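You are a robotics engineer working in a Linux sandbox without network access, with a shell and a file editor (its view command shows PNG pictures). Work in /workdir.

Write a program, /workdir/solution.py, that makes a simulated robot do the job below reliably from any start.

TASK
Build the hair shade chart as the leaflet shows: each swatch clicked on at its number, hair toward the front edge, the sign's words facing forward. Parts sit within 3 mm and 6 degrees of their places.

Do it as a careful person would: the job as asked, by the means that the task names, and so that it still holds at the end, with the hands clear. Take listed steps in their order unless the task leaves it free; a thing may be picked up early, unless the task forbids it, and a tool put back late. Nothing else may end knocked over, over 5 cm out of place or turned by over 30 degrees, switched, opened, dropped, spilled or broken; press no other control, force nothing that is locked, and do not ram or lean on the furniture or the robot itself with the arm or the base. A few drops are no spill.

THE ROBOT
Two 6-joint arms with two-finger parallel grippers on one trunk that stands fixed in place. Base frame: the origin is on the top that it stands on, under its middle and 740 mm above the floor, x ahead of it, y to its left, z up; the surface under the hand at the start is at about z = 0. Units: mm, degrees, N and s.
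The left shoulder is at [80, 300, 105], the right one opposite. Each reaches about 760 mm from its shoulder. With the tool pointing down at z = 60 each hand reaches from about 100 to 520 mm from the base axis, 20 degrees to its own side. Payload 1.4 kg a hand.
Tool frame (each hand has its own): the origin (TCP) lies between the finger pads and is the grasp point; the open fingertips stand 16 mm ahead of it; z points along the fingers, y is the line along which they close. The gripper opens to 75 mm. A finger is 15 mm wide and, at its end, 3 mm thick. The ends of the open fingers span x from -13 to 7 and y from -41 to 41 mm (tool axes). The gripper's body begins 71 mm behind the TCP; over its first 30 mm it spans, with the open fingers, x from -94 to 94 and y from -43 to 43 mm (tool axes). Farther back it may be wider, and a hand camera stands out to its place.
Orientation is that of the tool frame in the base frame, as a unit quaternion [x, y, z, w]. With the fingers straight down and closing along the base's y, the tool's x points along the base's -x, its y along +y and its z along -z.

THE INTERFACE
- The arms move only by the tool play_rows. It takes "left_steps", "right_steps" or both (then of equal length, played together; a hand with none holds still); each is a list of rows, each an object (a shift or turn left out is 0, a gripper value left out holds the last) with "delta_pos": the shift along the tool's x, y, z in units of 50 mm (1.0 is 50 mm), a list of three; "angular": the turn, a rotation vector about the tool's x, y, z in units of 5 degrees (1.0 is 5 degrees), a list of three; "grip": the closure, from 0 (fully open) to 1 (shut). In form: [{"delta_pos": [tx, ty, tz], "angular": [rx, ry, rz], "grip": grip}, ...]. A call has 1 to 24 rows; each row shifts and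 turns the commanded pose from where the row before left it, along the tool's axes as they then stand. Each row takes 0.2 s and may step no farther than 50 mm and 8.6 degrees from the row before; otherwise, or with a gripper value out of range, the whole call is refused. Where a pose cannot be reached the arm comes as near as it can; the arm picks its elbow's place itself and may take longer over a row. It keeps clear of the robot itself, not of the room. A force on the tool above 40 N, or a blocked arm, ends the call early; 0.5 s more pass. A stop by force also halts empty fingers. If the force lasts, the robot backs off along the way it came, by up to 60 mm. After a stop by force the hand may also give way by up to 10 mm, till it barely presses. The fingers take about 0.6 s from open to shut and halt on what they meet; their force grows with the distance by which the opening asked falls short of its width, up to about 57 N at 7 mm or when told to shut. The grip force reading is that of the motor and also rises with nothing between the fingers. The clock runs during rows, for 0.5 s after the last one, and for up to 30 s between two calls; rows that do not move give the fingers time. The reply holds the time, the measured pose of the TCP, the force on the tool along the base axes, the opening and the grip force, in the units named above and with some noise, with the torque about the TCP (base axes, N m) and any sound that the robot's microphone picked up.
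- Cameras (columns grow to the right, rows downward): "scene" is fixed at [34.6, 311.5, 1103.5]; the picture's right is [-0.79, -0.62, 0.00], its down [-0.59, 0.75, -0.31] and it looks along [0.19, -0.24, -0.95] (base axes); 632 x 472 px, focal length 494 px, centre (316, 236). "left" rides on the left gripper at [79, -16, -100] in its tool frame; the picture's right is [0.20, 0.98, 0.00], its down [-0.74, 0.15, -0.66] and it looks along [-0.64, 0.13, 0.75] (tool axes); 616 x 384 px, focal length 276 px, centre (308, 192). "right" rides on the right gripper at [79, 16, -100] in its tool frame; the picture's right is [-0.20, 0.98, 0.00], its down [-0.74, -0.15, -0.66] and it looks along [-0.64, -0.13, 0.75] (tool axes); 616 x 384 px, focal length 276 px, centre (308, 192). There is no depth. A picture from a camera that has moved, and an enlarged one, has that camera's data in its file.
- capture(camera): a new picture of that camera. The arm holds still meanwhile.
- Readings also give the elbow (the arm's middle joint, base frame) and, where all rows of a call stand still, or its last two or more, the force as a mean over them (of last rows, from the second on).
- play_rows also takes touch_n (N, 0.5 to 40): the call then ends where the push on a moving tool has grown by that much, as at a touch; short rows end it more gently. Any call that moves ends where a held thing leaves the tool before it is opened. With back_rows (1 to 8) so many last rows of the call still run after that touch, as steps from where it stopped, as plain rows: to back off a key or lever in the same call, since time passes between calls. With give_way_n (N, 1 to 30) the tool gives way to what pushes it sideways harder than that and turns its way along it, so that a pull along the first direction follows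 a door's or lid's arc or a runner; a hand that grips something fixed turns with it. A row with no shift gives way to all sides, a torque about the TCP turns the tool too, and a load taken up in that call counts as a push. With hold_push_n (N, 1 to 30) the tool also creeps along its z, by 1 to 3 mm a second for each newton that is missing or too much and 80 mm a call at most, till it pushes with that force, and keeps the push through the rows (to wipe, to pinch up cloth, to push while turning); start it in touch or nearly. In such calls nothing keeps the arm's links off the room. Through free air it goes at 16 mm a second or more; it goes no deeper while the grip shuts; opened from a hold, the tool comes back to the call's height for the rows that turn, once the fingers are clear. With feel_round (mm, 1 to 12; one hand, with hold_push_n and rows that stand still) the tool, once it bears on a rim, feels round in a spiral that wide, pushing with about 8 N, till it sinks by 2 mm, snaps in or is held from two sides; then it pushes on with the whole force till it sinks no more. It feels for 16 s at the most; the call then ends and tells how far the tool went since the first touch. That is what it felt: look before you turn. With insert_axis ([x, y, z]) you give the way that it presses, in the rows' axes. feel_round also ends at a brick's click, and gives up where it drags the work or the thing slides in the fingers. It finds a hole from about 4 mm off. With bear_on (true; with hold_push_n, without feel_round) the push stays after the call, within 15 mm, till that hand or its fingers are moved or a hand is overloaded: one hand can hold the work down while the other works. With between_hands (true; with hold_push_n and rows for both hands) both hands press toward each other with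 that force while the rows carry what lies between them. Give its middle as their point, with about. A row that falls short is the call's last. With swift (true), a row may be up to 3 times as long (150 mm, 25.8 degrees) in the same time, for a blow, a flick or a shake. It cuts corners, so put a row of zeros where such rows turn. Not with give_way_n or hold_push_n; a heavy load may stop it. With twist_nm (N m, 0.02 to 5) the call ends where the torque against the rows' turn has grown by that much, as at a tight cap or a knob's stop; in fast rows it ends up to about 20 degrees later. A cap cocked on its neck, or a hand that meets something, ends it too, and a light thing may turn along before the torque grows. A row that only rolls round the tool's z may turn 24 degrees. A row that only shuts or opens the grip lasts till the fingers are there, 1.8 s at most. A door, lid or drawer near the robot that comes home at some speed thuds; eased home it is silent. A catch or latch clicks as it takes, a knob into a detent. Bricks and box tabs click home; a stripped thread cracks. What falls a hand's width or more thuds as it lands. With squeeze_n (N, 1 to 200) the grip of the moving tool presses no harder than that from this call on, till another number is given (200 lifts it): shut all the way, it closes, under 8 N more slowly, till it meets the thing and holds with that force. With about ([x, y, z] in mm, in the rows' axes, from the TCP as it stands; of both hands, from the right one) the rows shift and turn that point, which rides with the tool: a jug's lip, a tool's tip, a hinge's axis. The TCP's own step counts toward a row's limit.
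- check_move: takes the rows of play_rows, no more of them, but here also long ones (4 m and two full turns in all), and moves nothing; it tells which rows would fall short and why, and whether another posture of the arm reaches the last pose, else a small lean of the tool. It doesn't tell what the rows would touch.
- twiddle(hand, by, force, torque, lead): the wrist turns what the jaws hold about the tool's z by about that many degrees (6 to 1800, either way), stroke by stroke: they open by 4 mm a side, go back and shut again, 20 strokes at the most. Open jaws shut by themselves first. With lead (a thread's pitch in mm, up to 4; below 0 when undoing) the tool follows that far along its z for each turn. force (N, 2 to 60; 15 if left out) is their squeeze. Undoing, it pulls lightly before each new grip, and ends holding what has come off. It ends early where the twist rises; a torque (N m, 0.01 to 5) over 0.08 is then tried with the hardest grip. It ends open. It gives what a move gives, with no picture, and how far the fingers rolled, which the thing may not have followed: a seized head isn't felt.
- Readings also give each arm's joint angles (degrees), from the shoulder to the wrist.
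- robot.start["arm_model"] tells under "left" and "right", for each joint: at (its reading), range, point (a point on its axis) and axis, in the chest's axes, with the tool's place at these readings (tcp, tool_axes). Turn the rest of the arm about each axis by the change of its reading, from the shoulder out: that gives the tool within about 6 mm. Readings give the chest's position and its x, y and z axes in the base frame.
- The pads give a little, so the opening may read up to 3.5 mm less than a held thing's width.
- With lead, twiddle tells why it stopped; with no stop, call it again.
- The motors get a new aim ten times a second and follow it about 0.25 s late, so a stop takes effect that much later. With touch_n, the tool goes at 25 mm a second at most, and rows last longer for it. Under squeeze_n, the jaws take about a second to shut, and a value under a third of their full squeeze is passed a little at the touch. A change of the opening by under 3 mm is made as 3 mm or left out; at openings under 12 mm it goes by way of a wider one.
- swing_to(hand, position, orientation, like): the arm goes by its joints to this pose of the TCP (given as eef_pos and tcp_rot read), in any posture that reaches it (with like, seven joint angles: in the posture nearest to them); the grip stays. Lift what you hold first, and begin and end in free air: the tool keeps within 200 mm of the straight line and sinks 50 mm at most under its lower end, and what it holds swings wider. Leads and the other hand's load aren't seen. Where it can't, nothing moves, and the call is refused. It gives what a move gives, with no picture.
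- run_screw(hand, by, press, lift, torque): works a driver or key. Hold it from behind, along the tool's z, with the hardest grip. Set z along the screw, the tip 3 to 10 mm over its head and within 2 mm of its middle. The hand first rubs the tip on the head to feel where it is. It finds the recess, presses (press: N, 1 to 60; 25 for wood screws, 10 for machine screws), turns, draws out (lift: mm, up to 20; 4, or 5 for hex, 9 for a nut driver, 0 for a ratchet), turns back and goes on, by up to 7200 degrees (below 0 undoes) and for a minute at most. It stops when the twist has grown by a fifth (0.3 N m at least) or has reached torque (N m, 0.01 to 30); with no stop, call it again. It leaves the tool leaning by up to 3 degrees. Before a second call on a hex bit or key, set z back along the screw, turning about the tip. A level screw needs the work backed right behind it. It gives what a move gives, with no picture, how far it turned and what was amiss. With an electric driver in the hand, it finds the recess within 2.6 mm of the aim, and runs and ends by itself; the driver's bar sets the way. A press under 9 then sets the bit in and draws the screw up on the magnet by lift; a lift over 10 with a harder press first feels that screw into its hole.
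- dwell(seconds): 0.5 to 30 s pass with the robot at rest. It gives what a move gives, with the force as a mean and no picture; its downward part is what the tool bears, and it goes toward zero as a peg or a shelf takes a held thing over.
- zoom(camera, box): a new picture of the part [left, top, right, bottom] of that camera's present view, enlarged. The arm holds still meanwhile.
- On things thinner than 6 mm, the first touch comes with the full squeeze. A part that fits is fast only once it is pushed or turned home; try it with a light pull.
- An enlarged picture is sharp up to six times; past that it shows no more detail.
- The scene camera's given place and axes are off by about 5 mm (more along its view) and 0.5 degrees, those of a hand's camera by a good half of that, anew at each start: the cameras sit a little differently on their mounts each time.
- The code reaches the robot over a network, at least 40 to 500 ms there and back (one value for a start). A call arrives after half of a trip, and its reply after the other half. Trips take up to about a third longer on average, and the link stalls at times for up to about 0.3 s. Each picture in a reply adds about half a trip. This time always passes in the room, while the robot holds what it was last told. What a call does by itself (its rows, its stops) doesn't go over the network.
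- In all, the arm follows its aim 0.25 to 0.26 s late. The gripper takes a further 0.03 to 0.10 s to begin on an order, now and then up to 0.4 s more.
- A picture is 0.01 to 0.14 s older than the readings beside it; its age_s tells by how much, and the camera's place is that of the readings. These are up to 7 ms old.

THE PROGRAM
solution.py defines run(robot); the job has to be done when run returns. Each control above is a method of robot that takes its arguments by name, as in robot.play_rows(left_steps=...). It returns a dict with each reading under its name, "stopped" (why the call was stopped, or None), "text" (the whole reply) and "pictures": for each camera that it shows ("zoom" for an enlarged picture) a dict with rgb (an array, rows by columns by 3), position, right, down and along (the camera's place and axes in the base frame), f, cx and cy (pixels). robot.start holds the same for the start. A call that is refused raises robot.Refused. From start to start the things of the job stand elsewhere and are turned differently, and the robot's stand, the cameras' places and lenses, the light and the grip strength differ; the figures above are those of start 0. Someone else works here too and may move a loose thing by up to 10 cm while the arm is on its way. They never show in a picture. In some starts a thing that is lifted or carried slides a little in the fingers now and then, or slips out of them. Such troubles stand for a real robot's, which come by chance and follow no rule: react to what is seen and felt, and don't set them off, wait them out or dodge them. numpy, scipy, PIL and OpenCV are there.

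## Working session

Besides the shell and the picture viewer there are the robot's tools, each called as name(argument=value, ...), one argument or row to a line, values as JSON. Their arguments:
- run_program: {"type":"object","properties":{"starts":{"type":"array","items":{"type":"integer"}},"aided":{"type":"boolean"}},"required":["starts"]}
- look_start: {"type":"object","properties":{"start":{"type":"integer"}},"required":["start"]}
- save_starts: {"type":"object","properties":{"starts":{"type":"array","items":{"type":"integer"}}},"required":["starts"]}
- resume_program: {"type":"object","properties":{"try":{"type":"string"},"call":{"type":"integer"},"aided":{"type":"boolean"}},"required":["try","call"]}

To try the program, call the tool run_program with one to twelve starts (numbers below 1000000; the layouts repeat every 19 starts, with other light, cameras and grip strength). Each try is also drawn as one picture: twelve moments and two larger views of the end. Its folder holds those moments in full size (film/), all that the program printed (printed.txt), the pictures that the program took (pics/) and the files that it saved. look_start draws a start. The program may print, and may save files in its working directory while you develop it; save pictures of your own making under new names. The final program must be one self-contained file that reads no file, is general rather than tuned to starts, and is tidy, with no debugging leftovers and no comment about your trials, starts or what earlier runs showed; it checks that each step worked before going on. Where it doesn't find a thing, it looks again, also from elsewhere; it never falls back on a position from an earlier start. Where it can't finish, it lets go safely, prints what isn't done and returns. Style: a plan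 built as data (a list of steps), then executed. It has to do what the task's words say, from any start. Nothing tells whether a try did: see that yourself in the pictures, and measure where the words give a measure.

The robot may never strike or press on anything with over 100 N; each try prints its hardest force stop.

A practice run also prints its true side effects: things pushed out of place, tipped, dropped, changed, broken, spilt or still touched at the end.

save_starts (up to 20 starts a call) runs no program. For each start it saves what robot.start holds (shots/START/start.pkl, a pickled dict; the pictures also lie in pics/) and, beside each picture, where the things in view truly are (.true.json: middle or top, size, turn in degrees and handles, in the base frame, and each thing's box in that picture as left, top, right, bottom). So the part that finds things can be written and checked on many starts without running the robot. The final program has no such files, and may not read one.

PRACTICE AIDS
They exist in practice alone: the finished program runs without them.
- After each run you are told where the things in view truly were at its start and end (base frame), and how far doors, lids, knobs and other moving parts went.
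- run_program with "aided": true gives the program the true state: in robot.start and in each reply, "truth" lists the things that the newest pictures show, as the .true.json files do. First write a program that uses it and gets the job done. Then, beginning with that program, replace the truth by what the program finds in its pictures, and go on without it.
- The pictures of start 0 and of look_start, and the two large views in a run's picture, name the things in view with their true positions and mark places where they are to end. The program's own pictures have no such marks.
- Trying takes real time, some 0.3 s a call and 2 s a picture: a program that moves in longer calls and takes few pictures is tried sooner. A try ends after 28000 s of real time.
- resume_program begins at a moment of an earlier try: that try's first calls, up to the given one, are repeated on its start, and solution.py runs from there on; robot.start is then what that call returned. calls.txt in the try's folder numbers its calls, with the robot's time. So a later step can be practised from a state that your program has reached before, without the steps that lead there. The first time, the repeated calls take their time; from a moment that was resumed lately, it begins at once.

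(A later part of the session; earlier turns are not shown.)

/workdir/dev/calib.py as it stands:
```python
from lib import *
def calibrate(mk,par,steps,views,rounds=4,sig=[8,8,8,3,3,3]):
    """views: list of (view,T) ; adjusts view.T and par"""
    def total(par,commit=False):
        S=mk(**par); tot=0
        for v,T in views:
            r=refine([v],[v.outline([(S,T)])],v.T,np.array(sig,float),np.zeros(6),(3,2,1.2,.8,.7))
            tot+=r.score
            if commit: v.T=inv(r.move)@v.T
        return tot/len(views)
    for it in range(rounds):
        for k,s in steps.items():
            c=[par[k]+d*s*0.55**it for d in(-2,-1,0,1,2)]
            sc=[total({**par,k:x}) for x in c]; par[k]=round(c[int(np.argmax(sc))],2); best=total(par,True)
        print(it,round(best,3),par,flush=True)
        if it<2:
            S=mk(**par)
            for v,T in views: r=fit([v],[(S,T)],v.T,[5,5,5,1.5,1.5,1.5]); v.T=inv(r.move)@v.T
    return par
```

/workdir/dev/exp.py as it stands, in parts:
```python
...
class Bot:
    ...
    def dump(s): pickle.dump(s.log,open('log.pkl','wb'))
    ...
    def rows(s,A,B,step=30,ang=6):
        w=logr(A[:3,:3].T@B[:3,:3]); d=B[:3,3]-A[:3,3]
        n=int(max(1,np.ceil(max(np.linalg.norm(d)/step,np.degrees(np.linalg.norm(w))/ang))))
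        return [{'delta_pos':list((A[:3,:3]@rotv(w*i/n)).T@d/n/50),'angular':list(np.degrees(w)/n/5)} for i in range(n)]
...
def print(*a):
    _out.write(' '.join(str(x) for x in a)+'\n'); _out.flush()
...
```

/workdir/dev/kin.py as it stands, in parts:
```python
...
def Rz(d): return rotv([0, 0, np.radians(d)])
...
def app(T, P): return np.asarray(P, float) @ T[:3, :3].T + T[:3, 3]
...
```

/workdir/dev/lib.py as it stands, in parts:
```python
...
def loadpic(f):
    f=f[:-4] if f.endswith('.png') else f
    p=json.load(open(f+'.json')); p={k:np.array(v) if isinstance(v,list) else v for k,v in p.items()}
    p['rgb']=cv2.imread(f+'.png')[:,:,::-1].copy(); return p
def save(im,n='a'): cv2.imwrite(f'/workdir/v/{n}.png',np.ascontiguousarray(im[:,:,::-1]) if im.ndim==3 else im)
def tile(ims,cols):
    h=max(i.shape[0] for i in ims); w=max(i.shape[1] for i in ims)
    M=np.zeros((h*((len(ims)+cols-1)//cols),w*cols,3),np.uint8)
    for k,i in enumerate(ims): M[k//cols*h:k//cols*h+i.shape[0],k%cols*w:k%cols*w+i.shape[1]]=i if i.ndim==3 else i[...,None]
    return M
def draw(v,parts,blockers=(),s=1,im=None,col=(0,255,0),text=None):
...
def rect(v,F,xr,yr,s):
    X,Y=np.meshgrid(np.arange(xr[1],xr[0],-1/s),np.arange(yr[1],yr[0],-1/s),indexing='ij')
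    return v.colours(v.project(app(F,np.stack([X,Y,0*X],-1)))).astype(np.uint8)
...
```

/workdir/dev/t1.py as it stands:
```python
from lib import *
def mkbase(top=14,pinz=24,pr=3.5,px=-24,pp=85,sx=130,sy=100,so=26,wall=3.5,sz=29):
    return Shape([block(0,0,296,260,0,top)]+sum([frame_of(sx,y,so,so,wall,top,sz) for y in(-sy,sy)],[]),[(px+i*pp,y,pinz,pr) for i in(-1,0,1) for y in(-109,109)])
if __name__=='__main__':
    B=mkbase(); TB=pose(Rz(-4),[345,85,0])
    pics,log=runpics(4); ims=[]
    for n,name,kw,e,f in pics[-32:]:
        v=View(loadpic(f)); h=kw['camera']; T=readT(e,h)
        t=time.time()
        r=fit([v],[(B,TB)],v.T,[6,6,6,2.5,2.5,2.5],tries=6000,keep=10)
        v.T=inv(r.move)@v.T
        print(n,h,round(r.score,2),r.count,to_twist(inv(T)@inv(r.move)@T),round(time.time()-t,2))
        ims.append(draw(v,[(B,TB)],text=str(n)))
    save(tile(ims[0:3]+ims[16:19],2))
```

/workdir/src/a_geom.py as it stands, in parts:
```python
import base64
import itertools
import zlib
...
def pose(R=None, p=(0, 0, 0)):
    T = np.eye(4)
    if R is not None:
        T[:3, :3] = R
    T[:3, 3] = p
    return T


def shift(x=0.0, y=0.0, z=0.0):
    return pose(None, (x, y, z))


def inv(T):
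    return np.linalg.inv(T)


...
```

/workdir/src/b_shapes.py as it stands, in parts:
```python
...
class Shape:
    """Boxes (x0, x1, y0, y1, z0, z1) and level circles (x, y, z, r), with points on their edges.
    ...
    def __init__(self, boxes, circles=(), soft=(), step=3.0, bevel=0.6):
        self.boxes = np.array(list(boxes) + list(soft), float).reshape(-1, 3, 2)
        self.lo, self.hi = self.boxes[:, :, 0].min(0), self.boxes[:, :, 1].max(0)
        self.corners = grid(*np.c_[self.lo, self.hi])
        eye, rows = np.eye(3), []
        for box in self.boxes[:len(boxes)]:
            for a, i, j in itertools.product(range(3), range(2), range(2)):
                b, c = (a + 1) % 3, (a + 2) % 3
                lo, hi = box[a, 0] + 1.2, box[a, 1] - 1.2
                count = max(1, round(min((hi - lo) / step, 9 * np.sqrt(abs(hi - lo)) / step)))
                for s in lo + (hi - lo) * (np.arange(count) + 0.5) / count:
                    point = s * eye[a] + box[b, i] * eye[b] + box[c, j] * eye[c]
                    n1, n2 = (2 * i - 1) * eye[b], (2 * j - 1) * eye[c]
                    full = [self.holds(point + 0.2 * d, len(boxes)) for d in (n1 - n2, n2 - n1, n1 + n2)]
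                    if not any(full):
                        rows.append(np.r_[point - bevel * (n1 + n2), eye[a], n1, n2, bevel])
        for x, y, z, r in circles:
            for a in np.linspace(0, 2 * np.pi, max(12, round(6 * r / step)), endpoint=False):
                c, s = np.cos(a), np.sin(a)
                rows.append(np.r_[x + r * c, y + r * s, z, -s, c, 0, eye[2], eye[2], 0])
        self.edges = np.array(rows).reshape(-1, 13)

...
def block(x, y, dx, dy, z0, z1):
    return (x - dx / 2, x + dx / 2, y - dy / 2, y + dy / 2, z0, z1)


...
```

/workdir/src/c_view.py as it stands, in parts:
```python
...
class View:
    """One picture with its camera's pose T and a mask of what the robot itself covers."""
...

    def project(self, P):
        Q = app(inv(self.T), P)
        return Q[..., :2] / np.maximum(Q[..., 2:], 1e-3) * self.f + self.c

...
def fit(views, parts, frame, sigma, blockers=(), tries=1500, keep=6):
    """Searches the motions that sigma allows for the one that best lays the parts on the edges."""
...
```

run_program(
  starts=[0,1,2,6,7,9,12,14,16,17],
)

```text
start 0: the program ran to its end; ended at 6 s after 11 calls; force stops 0; side effects: none; picture: runs/006_start0/film.png
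truly, at the start (base frame, mm): chart base middle [346.0, 61.0, 15.0], turned -88.0 degrees; sign post middle [451.0, -373.0, 41.0], turned 137.0 degrees; sign post middle [295.0, -406.0, 35.0], turned -128.0 degrees; chart sign middle [470.0, -240.0, 37.0], turned -90.0 degrees; fashion shade strip middle [338.0, 381.0, 16.0], turned -89.0 degrees; natural shade strip middle [230.0, 380.0, 16.0], turned -89.0 degrees; warm shade strip middle [516.0, 453.0, 15.0], turned 54.0 degrees; hair swatch middle [299.0, -291.0, 14.0], turned -90.0 degrees; hair swatch middle [385.0, -238.0, 14.0], turned -90.0 degrees; hair swatch middle [213.0, -185.0, 14.0], turned -90.0 degrees; hair swatch middle [299.0, -132.0, 14.0], turned -90.0 degrees; hair swatch middle [414.0, -130.0, 14.0], turned 31.0 degrees; hair swatch middle [213.0, -291.0, 14.0], turned -90.0 degrees; hair swatch middle [299.0, -185.0, 14.0], turned -90.0 degrees; hair swatch middle [299.0, -238.0, 14.0], turned -90.0 degrees; hair swatch middle [213.0, -238.0, 14.0], turned -90.0 degrees
truly, at the end (base frame, mm): chart base middle [346.0, 61.0, 15.0], turned -88.0 degrees; sign post middle [451.0, -373.0, 41.0], turned 137.0 degrees; sign post middle [295.0, -406.0, 35.0], turned -128.0 degrees; chart sign middle [470.0, -240.0, 37.0], turned -90.0 degrees; fashion shade strip middle [338.0, 381.0, 16.0], turned -89.0 degrees; natural shade strip middle [230.0, 380.0, 16.0], turned -89.0 degrees; warm shade strip middle [516.0, 453.0, 15.0], turned 54.0 degrees; hair swatch middle [299.0, -291.0, 14.0], turned -90.0 degrees; hair swatch middle [385.0, -238.0, 14.0], turned -90.0 degrees; hair swatch middle [213.0, -185.0, 14.0], turned -90.0 degrees; hair swatch middle [299.0, -132.0, 14.0], turned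 -90.0 degrees; hair swatch middle [414.0, -130.0, 14.0], turned 31.0 degrees; hair swatch middle [213.0, -291.0, 14.0], turned -90.0 degrees; hair swatch middle [299.0, -185.0, 14.0], turned -90.0 degrees; hair swatch middle [299.0, -238.0, 14.0], turned -90.0 degrees; hair swatch middle [213.0, -238.0, 14.0], turned -90.0 degrees

start 1: the program ran to its end; ended at 8 s after 11 calls; force stops 0; side effects: none; picture: runs/006_start1/film.png
truly, at the start (base frame, mm): chart base middle [339.0, 110.0, 15.0], turned -87.0 degrees; sign post middle [536.0, -249.0, 9.0], turned -89.0 degrees; sign post middle [435.0, -304.0, 41.0], turned 99.0 degrees; chart sign middle [466.0, -200.0, 37.0], turned -93.0 degrees; fashion shade strip middle [335.0, 430.0, 16.0], turned -90.0 degrees; natural shade strip middle [227.0, 430.0, 16.0], turned -90.0 degrees; warm shade strip middle [485.0, 483.0, 17.0], turned -101.0 degrees; hair swatch middle [292.0, -241.0, 14.0], turned -93.0 degrees; hair swatch middle [381.0, -193.0, 14.0], turned -93.0 degrees; hair swatch middle [212.0, -130.0, 14.0], turned -93.0 degrees; hair swatch middle [301.0, -82.0, 14.0], turned -93.0 degrees; hair swatch middle [387.0, -87.0, 14.0], turned -93.0 degrees; hair swatch middle [206.0, -235.0, 14.0], turned -93.0 degrees; hair swatch middle [298.0, -135.0, 14.0], turned -93.0 degrees; hair swatch middle [295.0, -188.0, 14.0], turned -93.0 degrees; hair swatch middle [209.0, -183.0, 14.0], turned -93.0 degrees
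truly, at the end (base frame, mm): chart base middle [339.0, 110.0, 15.0], turned -87.0 degrees; sign post middle [536.0, -249.0, 9.0], turned -89.0 degrees; sign post middle [435.0, -304.0, 41.0], turned 99.0 degrees; chart sign middle [466.0, -200.0, 37.0], turned -93.0 degrees; fashion shade strip middle [335.0, 430.0, 16.0], turned -90.0 degrees; natural shade strip middle [227.0, 430.0, 16.0], turned -90.0 degrees; warm shade strip middle [485.0, 483.0, 17.0], turned -101.0 degrees; hair swatch middle [292.0, -241.0, 14.0], turned -93.0 degrees; hair swatch middle [381.0, -193.0, 14.0], turned -93.0 degrees; hair swatch middle [212.0, -130.0, 14.0], turned -93.0 degrees; hair swatch middle [301.0, -82.0, 14.0], turned -93.0 degrees; hair swatch middle [387.0, -87.0, 14.0], turned -93.0 degrees; hair swatch middle [206.0, -235.0, 14.0], turned -93.0 degrees; hair swatch middle [298.0, -135.0, 14.0], turned -93.0 degrees; hair swatch middle [295.0, -188.0, 14.0], turned -93.0 degrees; hair swatch middle [209.0, -183.0, 14.0], turned -93.0 degrees

start 2: the program ran to its end; ended at 10 s after 11 calls; force stops 0; side effects: none; picture: runs/006_start2/film.png
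truly, at the start (base frame, mm): chart base middle [330.0, 70.0, 15.0], turned -90.0 degrees; sign post middle [539.0, -335.0, 9.0], turned -57.0 degrees; sign post middle [330.0, -373.0, 41.0], turned 97.0 degrees; chart sign middle [470.0, -240.0, 37.0], turned -90.0 degrees; fashion shade strip middle [332.0, 336.0, 16.0], turned 95.0 degrees; natural shade strip middle [227.0, 380.0, 16.0], turned -90.0 degrees; warm shade strip middle [443.0, 380.0, 16.0], turned -90.0 degrees; hair swatch middle [299.0, -291.0, 14.0], turned -90.0 degrees; hair swatch middle [385.0, -238.0, 14.0], turned -90.0 degrees; hair swatch middle [385.0, -132.0, 14.0], turned -90.0 degrees; hair swatch middle [213.0, -291.0, 14.0], turned -90.0 degrees; hair swatch middle [299.0, -185.0, 14.0], turned -90.0 degrees; hair swatch middle [299.0, -238.0, 14.0], turned -90.0 degrees; hair swatch middle [213.0, -238.0, 14.0], turned -90.0 degrees; hair swatch middle [388.0, -291.0, 14.0], turned 66.0 degrees; hair swatch middle [213.0, -132.0, 14.0], turned -90.0 degrees
truly, at the end (base frame, mm): chart base middle [330.0, 70.0, 15.0], turned -90.0 degrees; sign post middle [539.0, -335.0, 9.0], turned -57.0 degrees; sign post middle [330.0, -373.0, 41.0], turned 97.0 degrees; chart sign middle [470.0, -240.0, 37.0], turned -90.0 degrees; fashion shade strip middle [332.0, 336.0, 16.0], turned 95.0 degrees; natural shade strip middle [227.0, 380.0, 16.0], turned -90.0 degrees; warm shade strip middle [443.0, 380.0, 16.0], turned -90.0 degrees; hair swatch middle [299.0, -291.0, 14.0], turned -90.0 degrees; hair swatch middle [385.0, -238.0, 14.0], turned -90.0 degrees; hair swatch middle [385.0, -132.0, 14.0], turned -90.0 degrees; hair swatch middle [299.0, -185.0, 14.0], turned -90.0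 degrees; hair swatch middle [299.0, -238.0, 14.0], turned -90.0 degrees; hair swatch middle [388.0, -291.0, 14.0], turned 66.0 degrees; hair swatch middle [385.0, -185.0, 14.0], turned -90.0 degrees

start 6: the program ran to its end; ended at 7 s after 11 calls; force stops 0; side effects: none; picture: runs/006_start6/film.png
truly, at the start (base frame, mm): chart base middle [343.0, 55.0, 15.0], turned -88.0 degrees; sign post middle [445.0, -198.0, 41.0], turned -20.0 degrees; sign post middle [297.0, -335.0, 41.0], turned -43.0 degrees; chart sign middle [475.0, -243.0, 37.0], turned -89.0 degrees; fashion shade strip middle [337.0, 391.0, 16.0], turned -89.0 degrees; natural shade strip middle [229.0, 389.0, 16.0], turned -89.0 degrees; warm shade strip middle [486.0, 462.0, 17.0], turned -78.0 degrees; hair swatch middle [305.0, -298.0, 14.0], turned -89.0 degrees; hair swatch middle [390.0, -243.0, 14.0], turned -89.0 degrees; hair swatch middle [217.0, -194.0, 14.0], turned -89.0 degrees; hair swatch middle [301.0, -139.0, 14.0], turned -89.0 degrees; hair swatch middle [387.0, -137.0, 14.0], turned -89.0 degrees; hair swatch middle [219.0, -300.0, 14.0], turned -89.0 degrees; hair swatch middle [303.0, -192.0, 14.0], turned -89.0 degrees; hair swatch middle [304.0, -245.0, 14.0], turned -89.0 degrees; hair swatch middle [218.0, -247.0, 14.0], turned -89.0 degrees
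truly, at the end (base frame, mm): chart base middle [343.0, 55.0, 15.0], turned -88.0 degrees; sign post middle [445.0, -198.0, 41.0], turned -20.0 degrees; sign post middle [297.0, -335.0, 41.0], turned -43.0 degrees; chart sign middle [475.0, -243.0, 37.0], turned -89.0 degrees; fashion shade strip middle [337.0, 391.0, 16.0], turned -89.0 degrees; natural shade strip middle [229.0, 389.0, 16.0], turned -89.0 degrees; warm shade strip middle [486.0, 462.0, 17.0], turned -78.0 degrees; hair swatch middle [305.0, -298.0, 14.0], turned -89.0 degrees; hair swatch middle [390.0, -243.0, 14.0], turned -89.0 degrees; hair swatch middle [217.0, -194.0, 14.0], turned -89.0 degrees; hair swatch middle [301.0, -139.0, 14.0], turned -89.0 degrees; hair swatch middle [387.0, -137.0, 14.0], turned -89.0 degrees; hair swatch middle [219.0, -300.0, 14.0], turned -89.0 degrees; hair swatch middle [303.0, -192.0, 14.0], turned -89.0 degrees; hair swatch middle [304.0, -245.0, 14.0], turned -89.0 degrees; hair swatch middle [218.0, -247.0, 14.0], turned -89.0 degrees

start 7: the program ran to its end; ended at 7 s after 11 calls; force stops 0; side effects: none; picture: runs/006_start7/film.png
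truly, at the start (base frame, mm): chart base middle [348.0, 92.0, 15.0], turned -91.0 degrees; sign post middle [331.0, -414.0, 9.0], turned -77.0 degrees; sign post middle [314.0, -337.0, 41.0], turned 12.0 degrees; chart sign middle [470.0, -240.0, 37.0], turned -90.0 degrees; fashion shade strip middle [335.0, 380.0, 16.0], turned -90.0 degrees; natural shade strip middle [227.0, 380.0, 16.0], turned -90.0 degrees; warm shade strip middle [443.0, 380.0, 16.0], turned -90.0 degrees; hair swatch middle [299.0, -291.0, 14.0], turned -90.0 degrees; hair swatch middle [385.0, -238.0, 14.0], turned -90.0 degrees; hair swatch middle [213.0, -185.0, 14.0], turned -90.0 degrees; hair swatch middle [299.0, -132.0, 14.0], turned -90.0 degrees; hair swatch middle [379.0, -129.0, 14.0], turned -2.0 degrees; hair swatch middle [221.0, -302.0, 14.0], turned 12.0 degrees; hair swatch middle [299.0, -185.0, 14.0], turned -90.0 degrees; hair swatch middle [287.0, -230.0, 14.0], turned -104.0 degrees; hair swatch middle [213.0, -238.0, 14.0], turned -90.0 degrees
truly, at the end (base frame, mm): chart base middle [348.0, 92.0, 15.0], turned -91.0 degrees; sign post middle [331.0, -414.0, 9.0], turned -77.0 degrees; sign post middle [314.0, -337.0, 41.0], turned 12.0 degrees; chart sign middle [470.0, -240.0, 37.0], turned -90.0 degrees; fashion shade strip middle [335.0, 380.0, 16.0], turned -90.0 degrees; natural shade strip middle [227.0, 380.0, 16.0], turned -90.0 degrees; warm shade strip middle [443.0, 380.0, 16.0], turned -90.0 degrees; hair swatch middle [299.0, -291.0, 14.0], turned -90.0 degrees; hair swatch middle [385.0, -238.0, 14.0], turned -90.0 degrees; hair swatch middle [213.0, -185.0, 14.0], turned -90.0 degrees; hair swatch middle [299.0, -132.0, 14.0], turned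 -90.0 degrees; hair swatch middle [379.0, -129.0, 14.0], turned -2.0 degrees; hair swatch middle [221.0, -302.0, 14.0], turned 12.0 degrees; hair swatch middle [299.0, -185.0, 14.0], turned -90.0 degrees; hair swatch middle [287.0, -230.0, 14.0], turned -104.0 degrees; hair swatch middle [213.0, -238.0, 14.0], turned -90.0 degrees

start 9: the program ran to its end; ended at 9 s after 11 calls; force stops 0; side effects: none; picture: runs/006_start9/film.png
truly, at the start (base frame, mm): chart base middle [295.0, 102.0, 15.0], turned -91.0 degrees; sign post middle [392.0, -221.0, 41.0], turned 139.0 degrees; sign post middle [172.0, -356.0, 35.0], turned -62.0 degrees; chart sign middle [420.0, -190.0, 37.0], turned -90.0 degrees; fashion shade strip middle [285.0, 430.0, 16.0], turned -90.0 degrees; natural shade strip middle [177.0, 430.0, 16.0], turned -90.0 degrees; warm shade strip middle [393.0, 430.0, 16.0], turned -90.0 degrees; hair swatch middle [240.0, -263.0, 14.0], turned -44.0 degrees; hair swatch middle [335.0, -188.0, 14.0], turned -90.0 degrees; hair swatch middle [163.0, -135.0, 14.0], turned -90.0 degrees; hair swatch middle [249.0, -82.0, 14.0], turned -90.0 degrees; hair swatch middle [343.0, -83.0, 14.0], turned -127.0 degrees; hair swatch middle [166.0, -242.0, 14.0], turned 67.0 degrees; hair swatch middle [249.0, -135.0, 14.0], turned -90.0 degrees; hair swatch middle [249.0, -188.0, 14.0], turned -90.0 degrees; hair swatch middle [163.0, -188.0, 14.0], turned -90.0 degrees
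truly, at the end (base frame, mm): chart base middle [295.0, 102.0, 15.0], turned -91.0 degrees; sign post middle [392.0, -221.0, 41.0], turned 139.0 degrees; sign post middle [172.0, -356.0, 35.0], turned -62.0 degrees; chart sign middle [420.0, -190.0, 37.0], turned -90.0 degrees; fashion shade strip middle [285.0, 430.0, 16.0], turned -90.0 degrees; natural shade strip middle [177.0, 430.0, 16.0], turned -90.0 degrees; warm shade strip middle [393.0, 430.0, 16.0], turned -90.0 degrees; hair swatch middle [240.0, -263.0, 14.0], turned -44.0 degrees; hair swatch middle [335.0, -188.0, 14.0], turned -90.0 degrees; hair swatch middle [163.0, -135.0, 14.0], turned -90.0 degrees; hair swatch middle [249.0, -82.0, 14.0], turned -90.0 degrees; hair swatch middle [343.0, -83.0, 14.0], turned -127.0 degrees; hair swatch middle [166.0, -242.0, 14.0], turned 67.0 degrees; hair swatch middle [249.0, -135.0, 14.0], turned -90.0 degrees; hair swatch middle [249.0, -188.0, 14.0], turned -90.0 degrees; hair swatch middle [163.0, -188.0, 14.0], turned -90.0 degrees

start 12: the program ran to its end; ended at 8 s after 11 calls; force stops 0; side effects: none; picture: runs/006_start12/film.png
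truly, at the start (base frame, mm): chart base middle [336.0, 15.0, 15.0], turned -90.0 degrees; sign post middle [348.0, -393.0, 41.0], turned 92.0 degrees; sign post middle [305.0, -452.0, 35.0], turned -93.0 degrees; chart sign middle [470.0, -290.0, 37.0], turned -90.0 degrees; fashion shade strip middle [337.0, 359.0, 16.0], turned -89.0 degrees; natural shade strip middle [229.0, 357.0, 16.0], turned -89.0 degrees; warm shade strip middle [513.0, 404.0, 15.0], turned 71.0 degrees; hair swatch middle [299.0, -341.0, 14.0], turned -90.0 degrees; hair swatch middle [385.0, -288.0, 14.0], turned -90.0 degrees; hair swatch middle [213.0, -235.0, 14.0], turned -90.0 degrees; hair swatch middle [299.0, -182.0, 14.0], turned -90.0 degrees; hair swatch middle [413.0, -193.0, 14.0], turned 82.0 degrees; hair swatch middle [213.0, -341.0, 14.0], turned -90.0 degrees; hair swatch middle [299.0, -235.0, 14.0], turned -90.0 degrees; hair swatch middle [299.0, -288.0, 14.0], turned -90.0 degrees; hair swatch middle [195.0, -294.0, 14.0], turned -75.0 degrees
truly, at the end (base frame, mm): chart base middle [336.0, 15.0, 15.0], turned -90.0 degrees; sign post middle [348.0, -393.0, 41.0], turned 92.0 degrees; sign post middle [305.0, -452.0, 35.0], turned -93.0 degrees; chart sign middle [470.0, -290.0, 37.0], turned -90.0 degrees; fashion shade strip middle [337.0, 359.0, 16.0], turned -89.0 degrees; natural shade strip middle [229.0, 357.0, 16.0], turned -89.0 degrees; warm shade strip middle [513.0, 404.0, 15.0], turned 71.0 degrees; hair swatch middle [299.0, -341.0, 14.0], turned -90.0 degrees; hair swatch middle [385.0, -288.0, 14.0], turned -90.0 degrees; hair swatch middle [213.0, -235.0, 14.0], turned -90.0 degrees; hair swatch middle [299.0, -182.0, 14.0], turned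 -90.0 degrees; hair swatch middle [413.0, -193.0, 14.0], turned 82.0 degrees; hair swatch middle [213.0, -341.0, 14.0], turned -90.0 degrees; hair swatch middle [299.0, -235.0, 14.0], turned -90.0 degrees; hair swatch middle [299.0, -288.0, 14.0], turned -90.0 degrees; hair swatch middle [195.0, -294.0, 14.0], turned -75.0 degrees

start 14: the program ran to its end; ended at 9 s after 11 calls; force stops 0; side effects: none; picture: runs/006_start14/film.png
truly, at the start (base frame, mm): chart base middle [350.0, 13.0, 15.0], turned -92.0 degrees; sign post middle [216.0, -460.0, 35.0], turned 93.0 degrees; chart sign middle [470.0, -290.0, 37.0], turned -90.0 degrees; fashion shade strip middle [341.0, 362.0, 16.0], turned -90.0 degrees; natural shade strip middle [233.0, 363.0, 16.0], turned -90.0 degrees; warm shade strip middle [449.0, 362.0, 16.0], turned -90.0 degrees; hair swatch middle [299.0, -341.0, 14.0], turned -90.0 degrees; hair swatch middle [385.0, -288.0, 14.0], turned -90.0 degrees; hair swatch middle [213.0, -235.0, 14.0], turned -90.0 degrees; hair swatch middle [299.0, -182.0, 14.0], turned -90.0 degrees; hair swatch middle [385.0, -182.0, 14.0], turned -90.0 degrees; hair swatch middle [213.0, -341.0, 14.0], turned -90.0 degrees; hair swatch middle [310.0, -228.0, 14.0], turned 86.0 degrees; hair swatch middle [299.0, -288.0, 14.0], turned -90.0 degrees; hair swatch middle [213.0, -288.0, 14.0], turned -90.0 degrees; hair swatch middle [394.0, -352.0, 14.0], turned -75.0 degrees
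truly, at the end (base frame, mm): chart base middle [350.0, 13.0, 15.0], turned -92.0 degrees; sign post middle [216.0, -460.0, 35.0], turned 93.0 degrees; sign post middle [546.0, -407.0, 9.0], turned 69.0 degrees; chart sign middle [470.0, -290.0, 37.0], turned -90.0 degrees; fashion shade strip middle [341.0, 362.0, 16.0], turned -90.0 degrees; natural shade strip middle [233.0, 363.0, 16.0], turned -90.0 degrees; warm shade strip middle [449.0, 362.0, 16.0], turned -90.0 degrees; hair swatch middle [299.0, -341.0, 14.0], turned -90.0 degrees; hair swatch middle [385.0, -288.0, 14.0], turned -90.0 degrees; hair swatch middle [213.0, -235.0, 14.0], turned -90.0 degrees; hair swatch middle [299.0, -182.0, 14.0], turned -90.0 degrees; hair swatch middle [385.0, -182.0, 14.0], turned -90.0 degrees; hair swatch middle [213.0, -341.0, 14.0], turned -90.0 degrees; hair swatch middle [310.0, -228.0, 14.0], turned 86.0 degrees; hair swatch middle [299.0, -288.0, 14.0], turned -90.0 degrees; hair swatch middle [213.0, -288.0, 14.0], turned -90.0 degrees

start 16: the program ran to its end; ended at 9 s after 11 calls; force stops 0; side effects: none; picture: runs/006_start16/film.png
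truly, at the start (base frame, mm): chart base middle [345.0, 15.0, 15.0], turned -93.0 degrees; sign post middle [280.0, -463.0, 35.0], turned -43.0 degrees; sign post middle [394.0, -459.0, 35.0], turned -25.0 degrees; chart sign middle [470.0, -290.0, 37.0], turned -90.0 degrees; fashion shade strip middle [335.0, 330.0, 16.0], turned -90.0 degrees; natural shade strip middle [227.0, 330.0, 16.0], turned -90.0 degrees; warm shade strip middle [518.0, 401.0, 14.0], turned 83.0 degrees; hair swatch middle [299.0, -341.0, 14.0], turned -90.0 degrees; hair swatch middle [385.0, -288.0, 14.0], turned -90.0 degrees; hair swatch middle [213.0, -235.0, 14.0], turned -90.0 degrees; hair swatch middle [385.0, -182.0, 14.0], turned -90.0 degrees; hair swatch middle [213.0, -341.0, 14.0], turned -90.0 degrees; hair swatch middle [299.0, -235.0, 14.0], turned -90.0 degrees; hair swatch middle [299.0, -288.0, 14.0], turned -90.0 degrees; hair swatch middle [213.0, -288.0, 14.0], turned -90.0 degrees; hair swatch middle [373.0, -341.0, 14.0], turned -127.0 degrees
truly, at the end (base frame, mm): chart base middle [345.0, 15.0, 15.0], turned -93.0 degrees; sign post middle [280.0, -463.0, 35.0], turned -43.0 degrees; sign post middle [394.0, -459.0, 35.0], turned -25.0 degrees; chart sign middle [470.0, -290.0, 37.0], turned -90.0 degrees; fashion shade strip middle [335.0, 330.0, 16.0], turned -90.0 degrees; natural shade strip middle [227.0, 330.0, 16.0], turned -90.0 degrees; warm shade strip middle [518.0, 401.0, 14.0], turned 83.0 degrees; hair swatch middle [299.0, -341.0, 14.0], turned -90.0 degrees; hair swatch middle [385.0, -288.0, 14.0], turned -90.0 degrees; hair swatch middle [385.0, -182.0, 14.0], turned -90.0 degrees; hair swatch middle [299.0, -235.0, 14.0], turned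 -90.0 degrees; hair swatch middle [299.0, -288.0, 14.0], turned -90.0 degrees; hair swatch middle [373.0, -341.0, 14.0], turned -127.0 degrees; hair swatch middle [385.0, -235.0, 14.0], turned -90.0 degrees

start 17: the program ran to its end; ended at 8 s after 11 calls; force stops 0; side effects: none; picture: runs/006_start17/film.png
truly, at the start (base frame, mm): chart base middle [339.0, 67.0, 15.0], turned -94.0 degrees; sign post middle [530.0, -294.0, 9.0], turned -1.0 degrees; sign post middle [375.0, -428.0, 9.0], turned -104.0 degrees; chart sign middle [470.0, -240.0, 37.0], turned -90.0 degrees; fashion shade strip middle [335.0, 380.0, 16.0], turned -90.0 degrees; natural shade strip middle [227.0, 380.0, 16.0], turned -90.0 degrees; warm shade strip middle [443.0, 380.0, 16.0], turned -90.0 degrees; hair swatch middle [299.0, -291.0, 14.0], turned -90.0 degrees; hair swatch middle [385.0, -238.0, 14.0], turned -90.0 degrees; hair swatch middle [213.0, -185.0, 14.0], turned -90.0 degrees; hair swatch middle [299.0, -132.0, 14.0], turned -90.0 degrees; hair swatch middle [385.0, -132.0, 14.0], turned -90.0 degrees; hair swatch middle [213.0, -291.0, 14.0], turned -90.0 degrees; hair swatch middle [299.0, -185.0, 14.0], turned -90.0 degrees; hair swatch middle [297.0, -242.0, 14.0], turned 71.0 degrees; hair swatch middle [213.0, -238.0, 14.0], turned -90.0 degrees
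truly, at the end (base frame, mm): chart base middle [339.0, 67.0, 15.0], turned -94.0 degrees; sign post middle [530.0, -294.0, 9.0], turned -1.0 degrees; sign post middle [375.0, -428.0, 9.0], turned -104.0 degrees; chart sign middle [470.0, -240.0, 37.0], turned -90.0 degrees; fashion shade strip middle [335.0, 380.0, 16.0], turned -90.0 degrees; natural shade strip middle [227.0, 380.0, 16.0], turned -90.0 degrees; warm shade strip middle [443.0, 380.0, 16.0], turned -90.0 degrees; hair swatch middle [299.0, -291.0, 14.0], turned -90.0 degrees; hair swatch middle [385.0, -238.0, 14.0], turned -90.0 degrees; hair swatch middle [213.0, -185.0, 14.0], turned -90.0 degrees; hair swatch middle [299.0, -132.0, 14.0], turned -90.0 degrees; hair swatch middle [385.0, -132.0, 14.0], turned -90.0 degrees; hair swatch middle [213.0, -291.0, 14.0], turned -90.0 degrees; hair swatch middle [299.0, -185.0, 14.0], turned -90.0 degrees; hair swatch middle [297.0, -242.0, 14.0], turned 71.0 degrees; hair swatch middle [213.0, -238.0, 14.0], turned -90.0 degrees
```

```bash
cd /workdir; ls -l --time-style=full-iso runs/006*/{solution.py,log.pkl} | cut -c40-; cat runs/006_start0/out.txt; cat runs/006_start0/pics/*zoom.json | head -c 600
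```

```text
03 06:20:25.834551494 +0000 runs/006_start0/log.pkl
03 06:20:06.701400329 +0000 runs/006_start0/solution.py
03 06:20:28.214753931 +0000 runs/006_start1/log.pkl
03 06:20:07.105942788 +0000 runs/006_start1/solution.py
03 06:21:13.788093151 +0000 runs/006_start12/log.pkl
03 06:20:53.538173662 +0000 runs/006_start12/solution.py
03 06:21:51.576242929 +0000 runs/006_start14/log.pkl
03 06:21:32.576230494 +0000 runs/006_start14/solution.py
03 06:21:47.939074735 +0000 runs/006_start16/log.pkl
03 06:21:29.288380518 +0000 runs/006_start16/solution.py
03 06:20:27.643121164 +0000 runs/006_start17/log.pkl
03 06:20:07.233401892 +0000 runs/006_start17/solution.py
03 06:21:15.755511552 +0000 runs/006_start2/log.pkl
03 06:20:53.776063160 +0000 runs/006_start2/solution.py
03 06:21:03.048987523 +0000 runs/006_start6/log.pkl
03 06:20:46.064254720 +0000 runs/006_start6/solution.py
03 06:20:26.595744990 +0000 runs/006_start7/log.pkl
03 06:20:07.389713786 +0000 runs/006_start7/solution.py
03 06:21:15.694768001 +0000 runs/006_start9/log.pkl
03 06:20:54.103244353 +0000 runs/006_start9/solution.py
1  [ -9.8 693.6 172.4] [ 26.07 -22.12  97.43] F [-0.8, 0.5, -0.1] q [-100.1, 10.4, 0.0, 84.8, 54.7, 89.9, -0.1] w 75.1
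1  [  -7.9 -687.3  175.1] [-26.32 -21.98 -97.25] F [0.8, -0.2, -0.3] q [-99.9, 9.0, 0.0, 85.8, 55.0, 90.0, -0.1] w 75.1
{"position": [34.6, 311.5, 1103.5], "right": [-0.7855, -0.6188, 0.0], "down": [-0.588, 0.7464, -0.3118], "along": [0.193, -0.245, -0.9501], "f": 1481.3, "cx": 947.9, "cy": 707.9, "age_s": 0.043}{"position": [34.6, 311.5, 1103.5], "right": [-0.7855, -0.6188, 0.0], "down": [-0.588, 0.7464, -0.3118], "along": [0.193, -0.245, -0.9501], "f": 1481.8, "cx": 316.0, "cy": 708.2, "age_s": 0.023}{"position": [34.6, 311.5, 1103.5], "right": [-0.7855, -0.6188, 0.0], "down": [-0.588, 0.7464, -0.3118], "along": [0.193, -0.245, -0.9501], "f": 1481.3, "cx": -315.9, "cy": 707.9, "age_s": 0.027}{"position": [34.
```

```bash
cd /workdir && cat >> src/c_view.py <<'EOF'

def stitch(whole, tiles, scale):
    """Joins enlarged pictures of one camera into a single large one."""
    height, width = (int(n * scale) for n in whole["rgb"].shape[:2])
    out = dict(whole, rgb=cv2.resize(np.asarray(whole["rgb"], np.uint8), (width, height), interpolation=cv2.INTER_CUBIC),
               f=whole["f"] * scale, cx=whole["cx"] * scale, cy=whole["cy"] * scale)
    for pic in tiles:
        k = out["f"] / pic["f"]
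        M = np.array([[k, 0, out["cx"] - 0.5 - k * (pic["cx"] - 0.5)], [0, k, out["cy"] - 0.5 - k * (pic["cy"] - 0.5)]])
        rgb = np.asarray(pic["rgb"], np.uint8)
        part = cv2.warpAffine(np.ones(rgb.shape[:2], np.uint8), M, (width, height), flags=cv2.INTER_NEAREST) > 0
        out["rgb"][part] = cv2.warpAffine(rgb, M, (width, height), borderMode=cv2.BORDER_REPLICATE)[part]
    return out

EOF
cat >> dev/lib.py <<'EOF'
def mosaic(s):
    fs=sorted(glob.glob(f'/workdir/runs/006_start{s}/pics/*zoom.png'))
    return stitch(loadpic(sorted(glob.glob(f'/workdir/runs/006_start{s}/pics/*scene.png'))[-1]),[loadpic(f) for f in fs],3)
SV=[0,1,2,6,7,9,12,14,16,17]
def truth(s):
    T={}
    for cam in ['scene','left','right']:
        for t in json.load(open(f'/workdir/shots/{s%19}/pics/000_{cam}.true.json'))['things']: T[(t['name'],tuple(t['centre']))]=t
    return list(T.values())
EOF
cd dev; python3 -c "
from lib import *
save(tile([rect(View(mosaic(s)),shift(z=6),(20,760),(-620,680),.62) for s in [1,2,14,17]],2))
"
```

```text
(no output)
```

View /workdir/v/a.png

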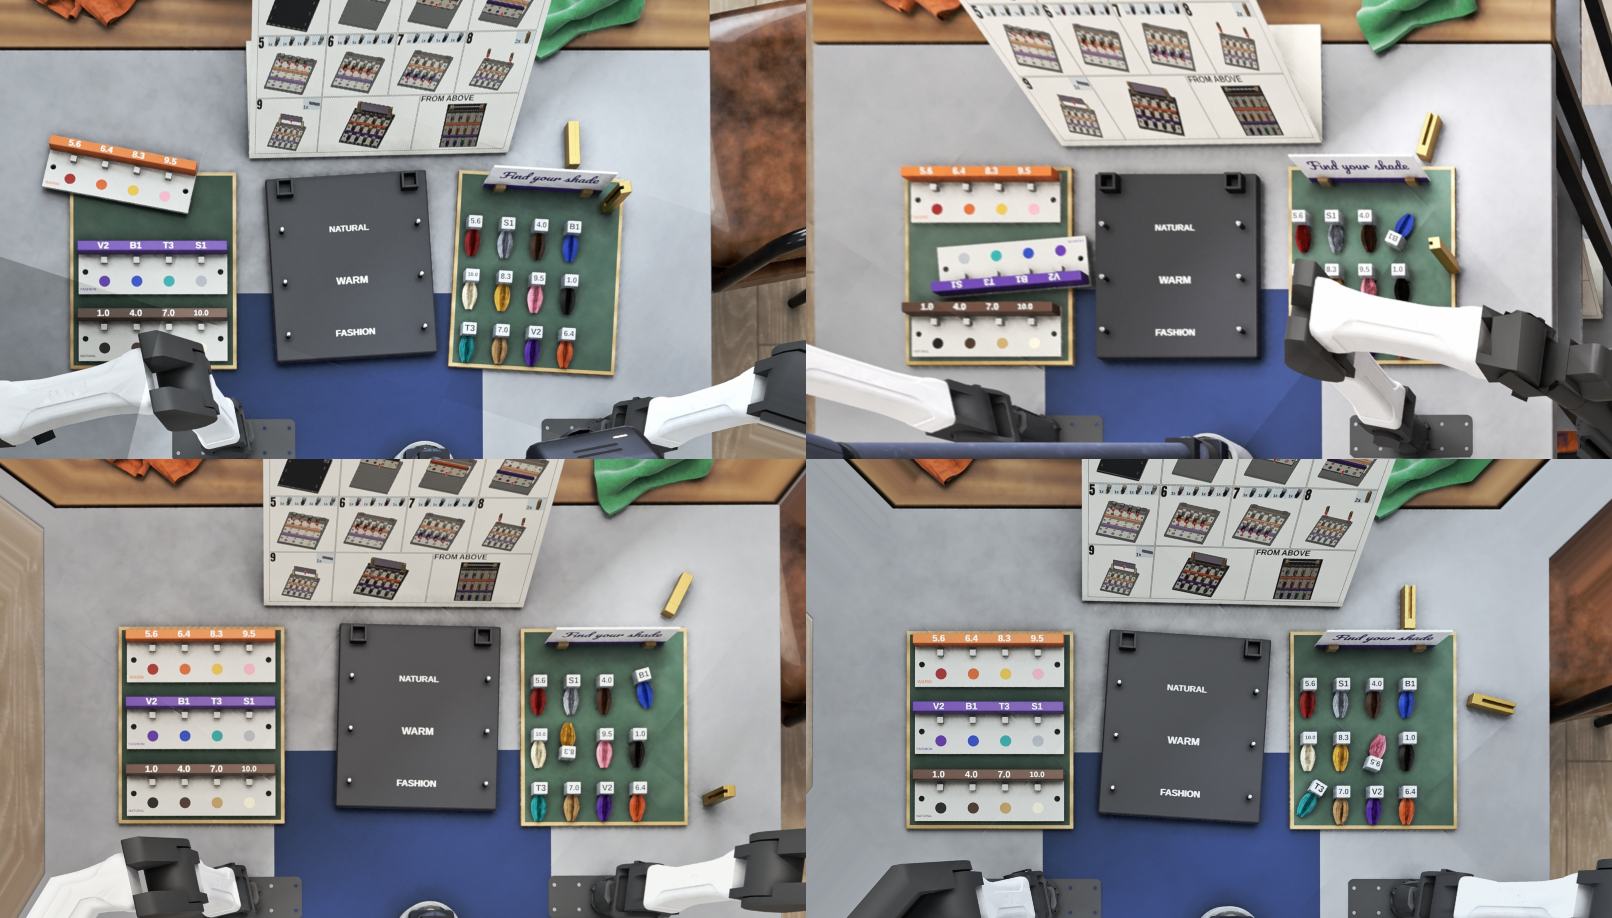

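```bash
cd /workdir && python3 - <<'EOF'
s=open('src/c_view.py').read()
s=s.replace('''    def project(self, P):''','''    def around(self, P, border=40):
        """The part of this view that shows some points."""
        uv = self.project(P)
        u0, v0 = np.clip(uv.min(0) - border, 0, self.size - 20).astype(int)
        u1, v1 = np.clip(uv.max(0) + border, (u0 + 20, v0 + 20), self.size).astype(int)
        part = copy.copy(self)
        part.rgb, part.soft, part.covered = (a[v0:v1, u0:u1].copy() for a in (self.rgb, self.soft, self.covered))
        part.c, part.size, part._edge_maps = self.c - (u0, v0), np.array([u1 - u0, v1 - v0]), None
        return part

    def project(self, P):''')
open('src/c_view.py','w').write(s)
s=open('src/a_geom.py').read()
s=s.replace("import itertools","import copy\nimport itertools")
open('src/a_geom.py','w').write(s)
EOF
cd dev; cat > t5.py <<'EOF'
from calib import *
from t1 import mkbase
def mkstrip(th=4,rx=24,rz=20,px=13,ps=10,pz=13,hx=-4,hy=109,hr=4.5,dx=-19,dr=9,pitch=52,bev=.6):
    ys=np.array([1.5,.5,-.5,-1.5])*pitch
    return Shape([block(0,0,80,240,0,th),(rx,40,-120,120,th,rz)]+[block(px,y,ps,ps,th,pz) for y in ys],[(hx,y,th,hr) for y in(-hy,hy)]+[(dx,y,th,dr) for y in ys],step=2,bevel=bev)
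if __name__=='__main__':
    P='../runs/004_start4/pics/'; V=[]; par=dict(zip(mkstrip.__code__.co_varnames,mkstrip.__defaults__)); S=mkstrip()
    for f,x in [('003_zoom',335),('007_zoom',335),('010_zoom',335),('014_zoom',335),('002_left',335),('006_left',335),('009_left',335),('013_left',335),('037_zoom',443),('038_zoom',335),('039_zoom',227)]:
        v=View(loadpic(P+f)); T=shift(x,380,6)
        if int(f[:3])<20:
            w=View(loadpic(P+'%03d_left'%(int(f[:3])-('zoom' in f)))); al=[(S,shift(x,380,6)) for x in(227,335,443)]
            for k in range(2): r=fit([w],al,w.T,[5,5,5,2,2,2],tries=5000); w.T=inv(r.move)@w.T
            v.T=w.T
        else: r=fit([v],[(S,T)],T,[8,8,4,.3,.3,.5]); v.T=inv(r.move)@v.T
        V.append((v,T))
    calibrate(mkstrip,par,{k:.3 for k in par if k!='rz'},V)
    S=mkstrip(**par); save(tile([draw(v,[(S,T)]) for v,T in V[:4]],2))
EOF
time python3 t5.py
```

```text
0 0.648 {'th': 4.0, 'rx': 24.6, 'rz': 20, 'px': 12.4, 'ps': 10.6, 'pz': 12.4, 'hx': -3.7, 'hy': 109.0, 'hr': 4.5, 'dx': -19.0, 'dr': 9.0, 'pitch': 52.0, 'bev': 0.6}
1 0.66 {'th': 4.0, 'rx': 24.44, 'rz': 20, 'px': 12.4, 'ps': 10.44, 'pz': 12.24, 'hx': -3.87, 'hy': 109.0, 'hr': 4.5, 'dx': -19.0, 'dr': 9.0, 'pitch': 52.0, 'bev': 0.77}
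2 0.684 {'th': 4.0, 'rx': 24.35, 'rz': 20, 'px': 12.49, 'ps': 10.26, 'pz': 12.06, 'hx': -3.87, 'hy': 108.91, 'hr': 4.5, 'dx': -18.91, 'dr': 8.91, 'pitch': 51.91, 'bev': 0.95}
3 0.689 {'th': 4.1, 'rx': 24.35, 'rz': 20, 'px': 12.59, 'ps': 10.26, 'pz': 11.96, 'hx': -3.82, 'hy': 108.91, 'hr': 4.45, 'dx': -18.81, 'dr': 8.91, 'pitch': 52.01, 'bev': 0.95}
real	1m20.294s
user	1m19.787s
sys	0m0.590s
```

View /workdir/v/a.png

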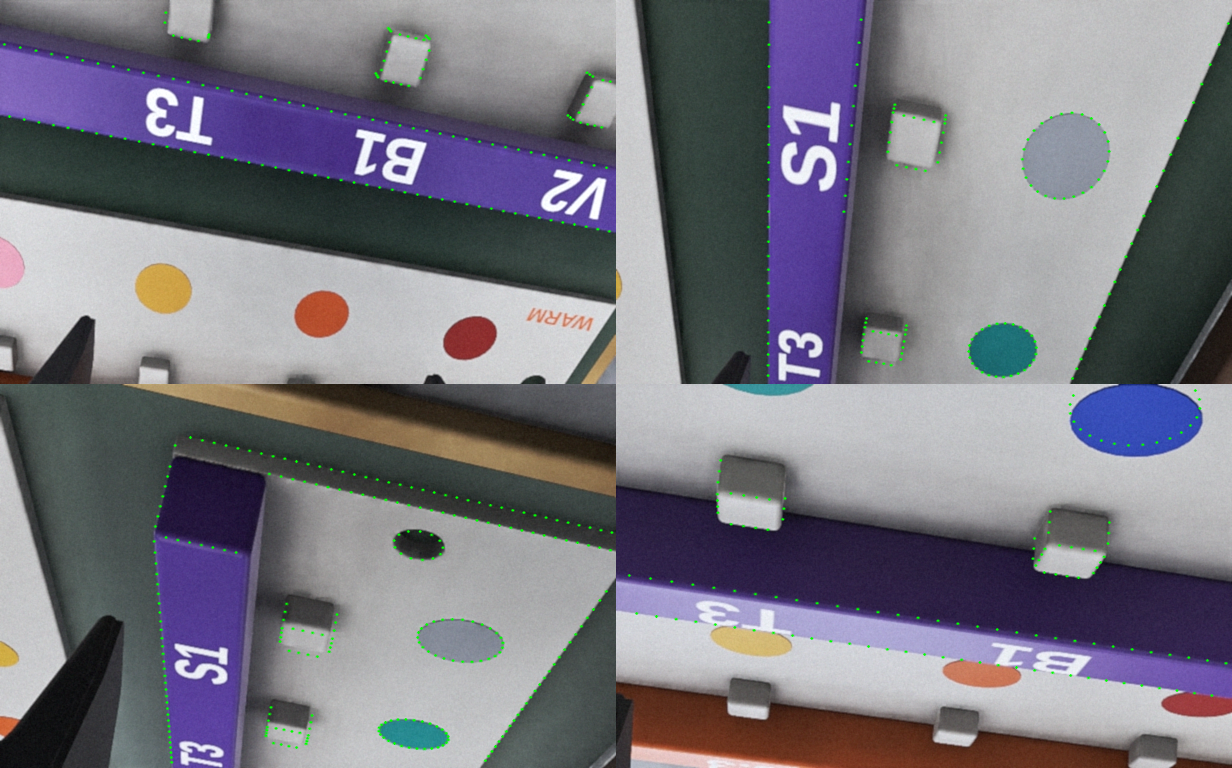

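```bash
cd /workdir && python3 - <<'EOF'
s=open('src/b_shapes.py').read()
s=s.replace('''eye[a], n1, n2, bevel])
''','''eye[a], n1, n2, bevel])
                    elif full[2] and full[0] != full[1]:
                        rows.append(np.r_[point, eye[a], -n1 if full[0] else n1, -n2 if full[1] else n2, 0])
''')
open('src/b_shapes.py','w').write(s)
s=open('dev/t5.py').read()
s=s.replace("pz=13","pz=12").replace("bev=.6","bev=.9,dz=0.1").replace("(dx,y,th,dr)","(dx,y,th+dz,dr)").replace("            v.T=w.T\n","            v.T=w.T\n            for k in range(2): r=fit([v],al,T,[1,1,1,.6,.6,.6],keep=20); v.T=inv(r.move)@v.T\n").replace("{k:.3 for","{k:.2 for")
open('dev/t5.py','w').write(s)
EOF
cd dev; cat > t6.py <<'EOF'
from calib import *
from t1 import mkbase
from t5 import mkstrip
B=mkbase(16,28,3.5,-24.5,84.5,128,100,27,4,29); S=mkstrip(); out={}
def tp(t,z): return pose(Rz(t['yaw']+90),[*t['centre'][:2],z])
for s in SV:
    v=View(mosaic(s)); tr=truth(s)
    TB=[tp(t,0) for t in tr if t['name']=='chart base'][0]
    al=[(B,TB)]+[(S,tp(t,6)) for t in tr if 'natural' in t['name']]
    w=v.around(app(TB,B.corners),60); r=fit([w],al[:1],TB,[8,8,5,.4,.4,.5],tries=4000); v.T=inv(r.move)@v.T
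    print(s,round(r.score,2),r.twist,np.sqrt(np.diag(r.cov)),end=' | ')
    w=v.around(app(al[1][1],S.corners),60);r=fit([w],al[1:],al[1][1],[3,3,3,.4,.4,.5]); print(round(r.score,2),r.twist)
    out[s]=v.T
pickle.dump(out,open('camT.pkl','wb'))
EOF
python3 t6.py & python3 t5.py; wait
```

```text
0 0.62 [  4.22 -13.78 -10.38  -0.09  -0.02  -0.41] [0.22 0.16 0.69 0.13 0.15 0.04] | 0.71 [-3.95  1.75  5.11  0.08  0.28  0.1 ]
1 0.75 [ -4.45   3.8  -13.09  -0.25   0.88   0.42] [0.37 0.16 0.89 0.14 0.12 0.05] | 0.58 [-1.41  1.17  7.83  0.47  0.16 -0.28]
2 0.67 [  3.09  14.5  -10.14   0.05  -0.09   0.18] [0.65 0.83 1.12 0.08 0.09 0.06] | 0.67 [-0.4   1.14  0.65  0.3   0.06  0.09]
6 0.63 [ -6.52 -11.86   4.23  -0.63   0.5   -0.9 ] [0.19 0.13 0.66 0.17 0.18 0.05] | 0.72 [-3.85 -0.56  3.55  0.72  0.16  0.82]
7 0.66 [-5.27  3.38 -6.98 -0.4   1.16  0.06] [0.2  0.11 0.69 0.17 0.17 0.05] | 0.72 [-3.21 -0.31  3.69  0.66  0.21  0.33]
9 0.66 [10.38 -2.12 -7.31 -0.04  0.18 -0.25] [0.16 0.08 0.6  0.17 0.17 0.05] | 0.71 [-2.67  0.12  1.29  0.39  0.06  0.41]
12 0.72 [-6.23  0.45 -7.57  0.3   0.23 -0.86] [0.27 0.29 0.62 0.08 0.1  0.04] | 0.63 [-6.75  3.32  6.55 -0.33  0.34  0.39]
14 0.71 [ -3.04  -7.25 -11.52  -0.46   0.89   0.47] [0.3  0.16 0.94 0.16 0.15 0.05] | 0.71 [-1.04  1.68  4.49  0.41  0.3  -0.41]
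16 0.67 [-16.28  11.45  -9.81  -0.05   0.35   0.5 ] [0.67 0.82 1.15 0.08 0.09 0.05] | 0.65 [-1.    1.35  1.07  0.36  0.08  0.17]
17 0.66 [-10.35   3.22  -4.15  -0.4    1.2    0.09] [0.19 0.11 0.66 0.16 0.16 0.05] | 0.71 [-0.39  0.73  2.25  0.57  0.28 -0.11]
0 0.671 {'th': 4.4, 'rx': 24.2, 'rz': 20, 'px': 12.8, 'ps': 9.8, 'pz': 11.6, 'hx': -4.0, 'hy': 109.0, 'hr': 4.5, 'dx': -19.0, 'dr': 9.0, 'pitch': 52.0, 'bev': 0.7, 'dz': -0.1}
1 0.685 {'th': 4.4, 'rx': 24.31, 'rz': 20, 'px': 12.91, 'ps': 9.91, 'pz': 11.38, 'hx': -4.0, 'hy': 109.0, 'hr': 4.5, 'dx': -19.0, 'dr': 9.0, 'pitch': 52.0, 'bev': 0.7, 'dz': 0.12}
2 0.693 {'th': 4.46, 'rx': 24.31, 'rz': 20, 'px': 12.91, 'ps': 9.85, 'pz': 11.26, 'hx': -3.88, 'hy': 109.0, 'hr': 4.5, 'dx': -19.0, 'dr': 8.94, 'pitch': 51.94, 'bev': 0.7, 'dz': 0.12}
3 0.698 {'th': 4.39, 'rx': 24.31, 'rz': 20, 'px': 12.94, 'ps': 9.88, 'pz': 11.19, 'hx': -3.95, 'hy': 109.0, 'hr': 4.53, 'dx': -19.0, 'dr': 8.97, 'pitch': 51.97, 'bev': 0.77, 'dz': 0.09}
```

```bash
cd /workdir/dev; cat > t7.py <<'EOF'
from calib import *
from t1 import mkbase
B=mkbase(16,28,3.5,-24.5,84.5,128,100,27,4,29); ims=[]
TB=pose(Rz(-1),[341,93,0]); P='../runs/002_start3/pics/'
v=View(loadpic(P+'006_zoom')); r=fit([v],[(B,TB)],TB,[8,8,5,.4,.4,.5],tries=4000); v.T=inv(r.move)@v.T; print(r.twist,r.score)
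w=View(loadpic(P+'010_zoom')); w.T=v.T
ims=[draw(v,[(B,TB)]),draw(w,[(B,TB)])]
w=View(loadpic(P+'012_zoom')); ims.append((255*(w.rgb/255)**.6).astype(np.uint8))
v=View(mosaic(2)); v.T=pickle.load(open('camT.pkl','rb'))[2]; TB=shift(330,70,0)
w=v.around(app(TB,[[-148,-130,0],[-100,-60,20]])); ims.append(draw(w,[(B,TB)],s=4)[:472,:632])
save(tile(ims,2))
EOF
python3 t7.py
```

```text
[-2.66 -1.71 -9.14 -0.15  0.93  0.05] 0.6876065553054908
```

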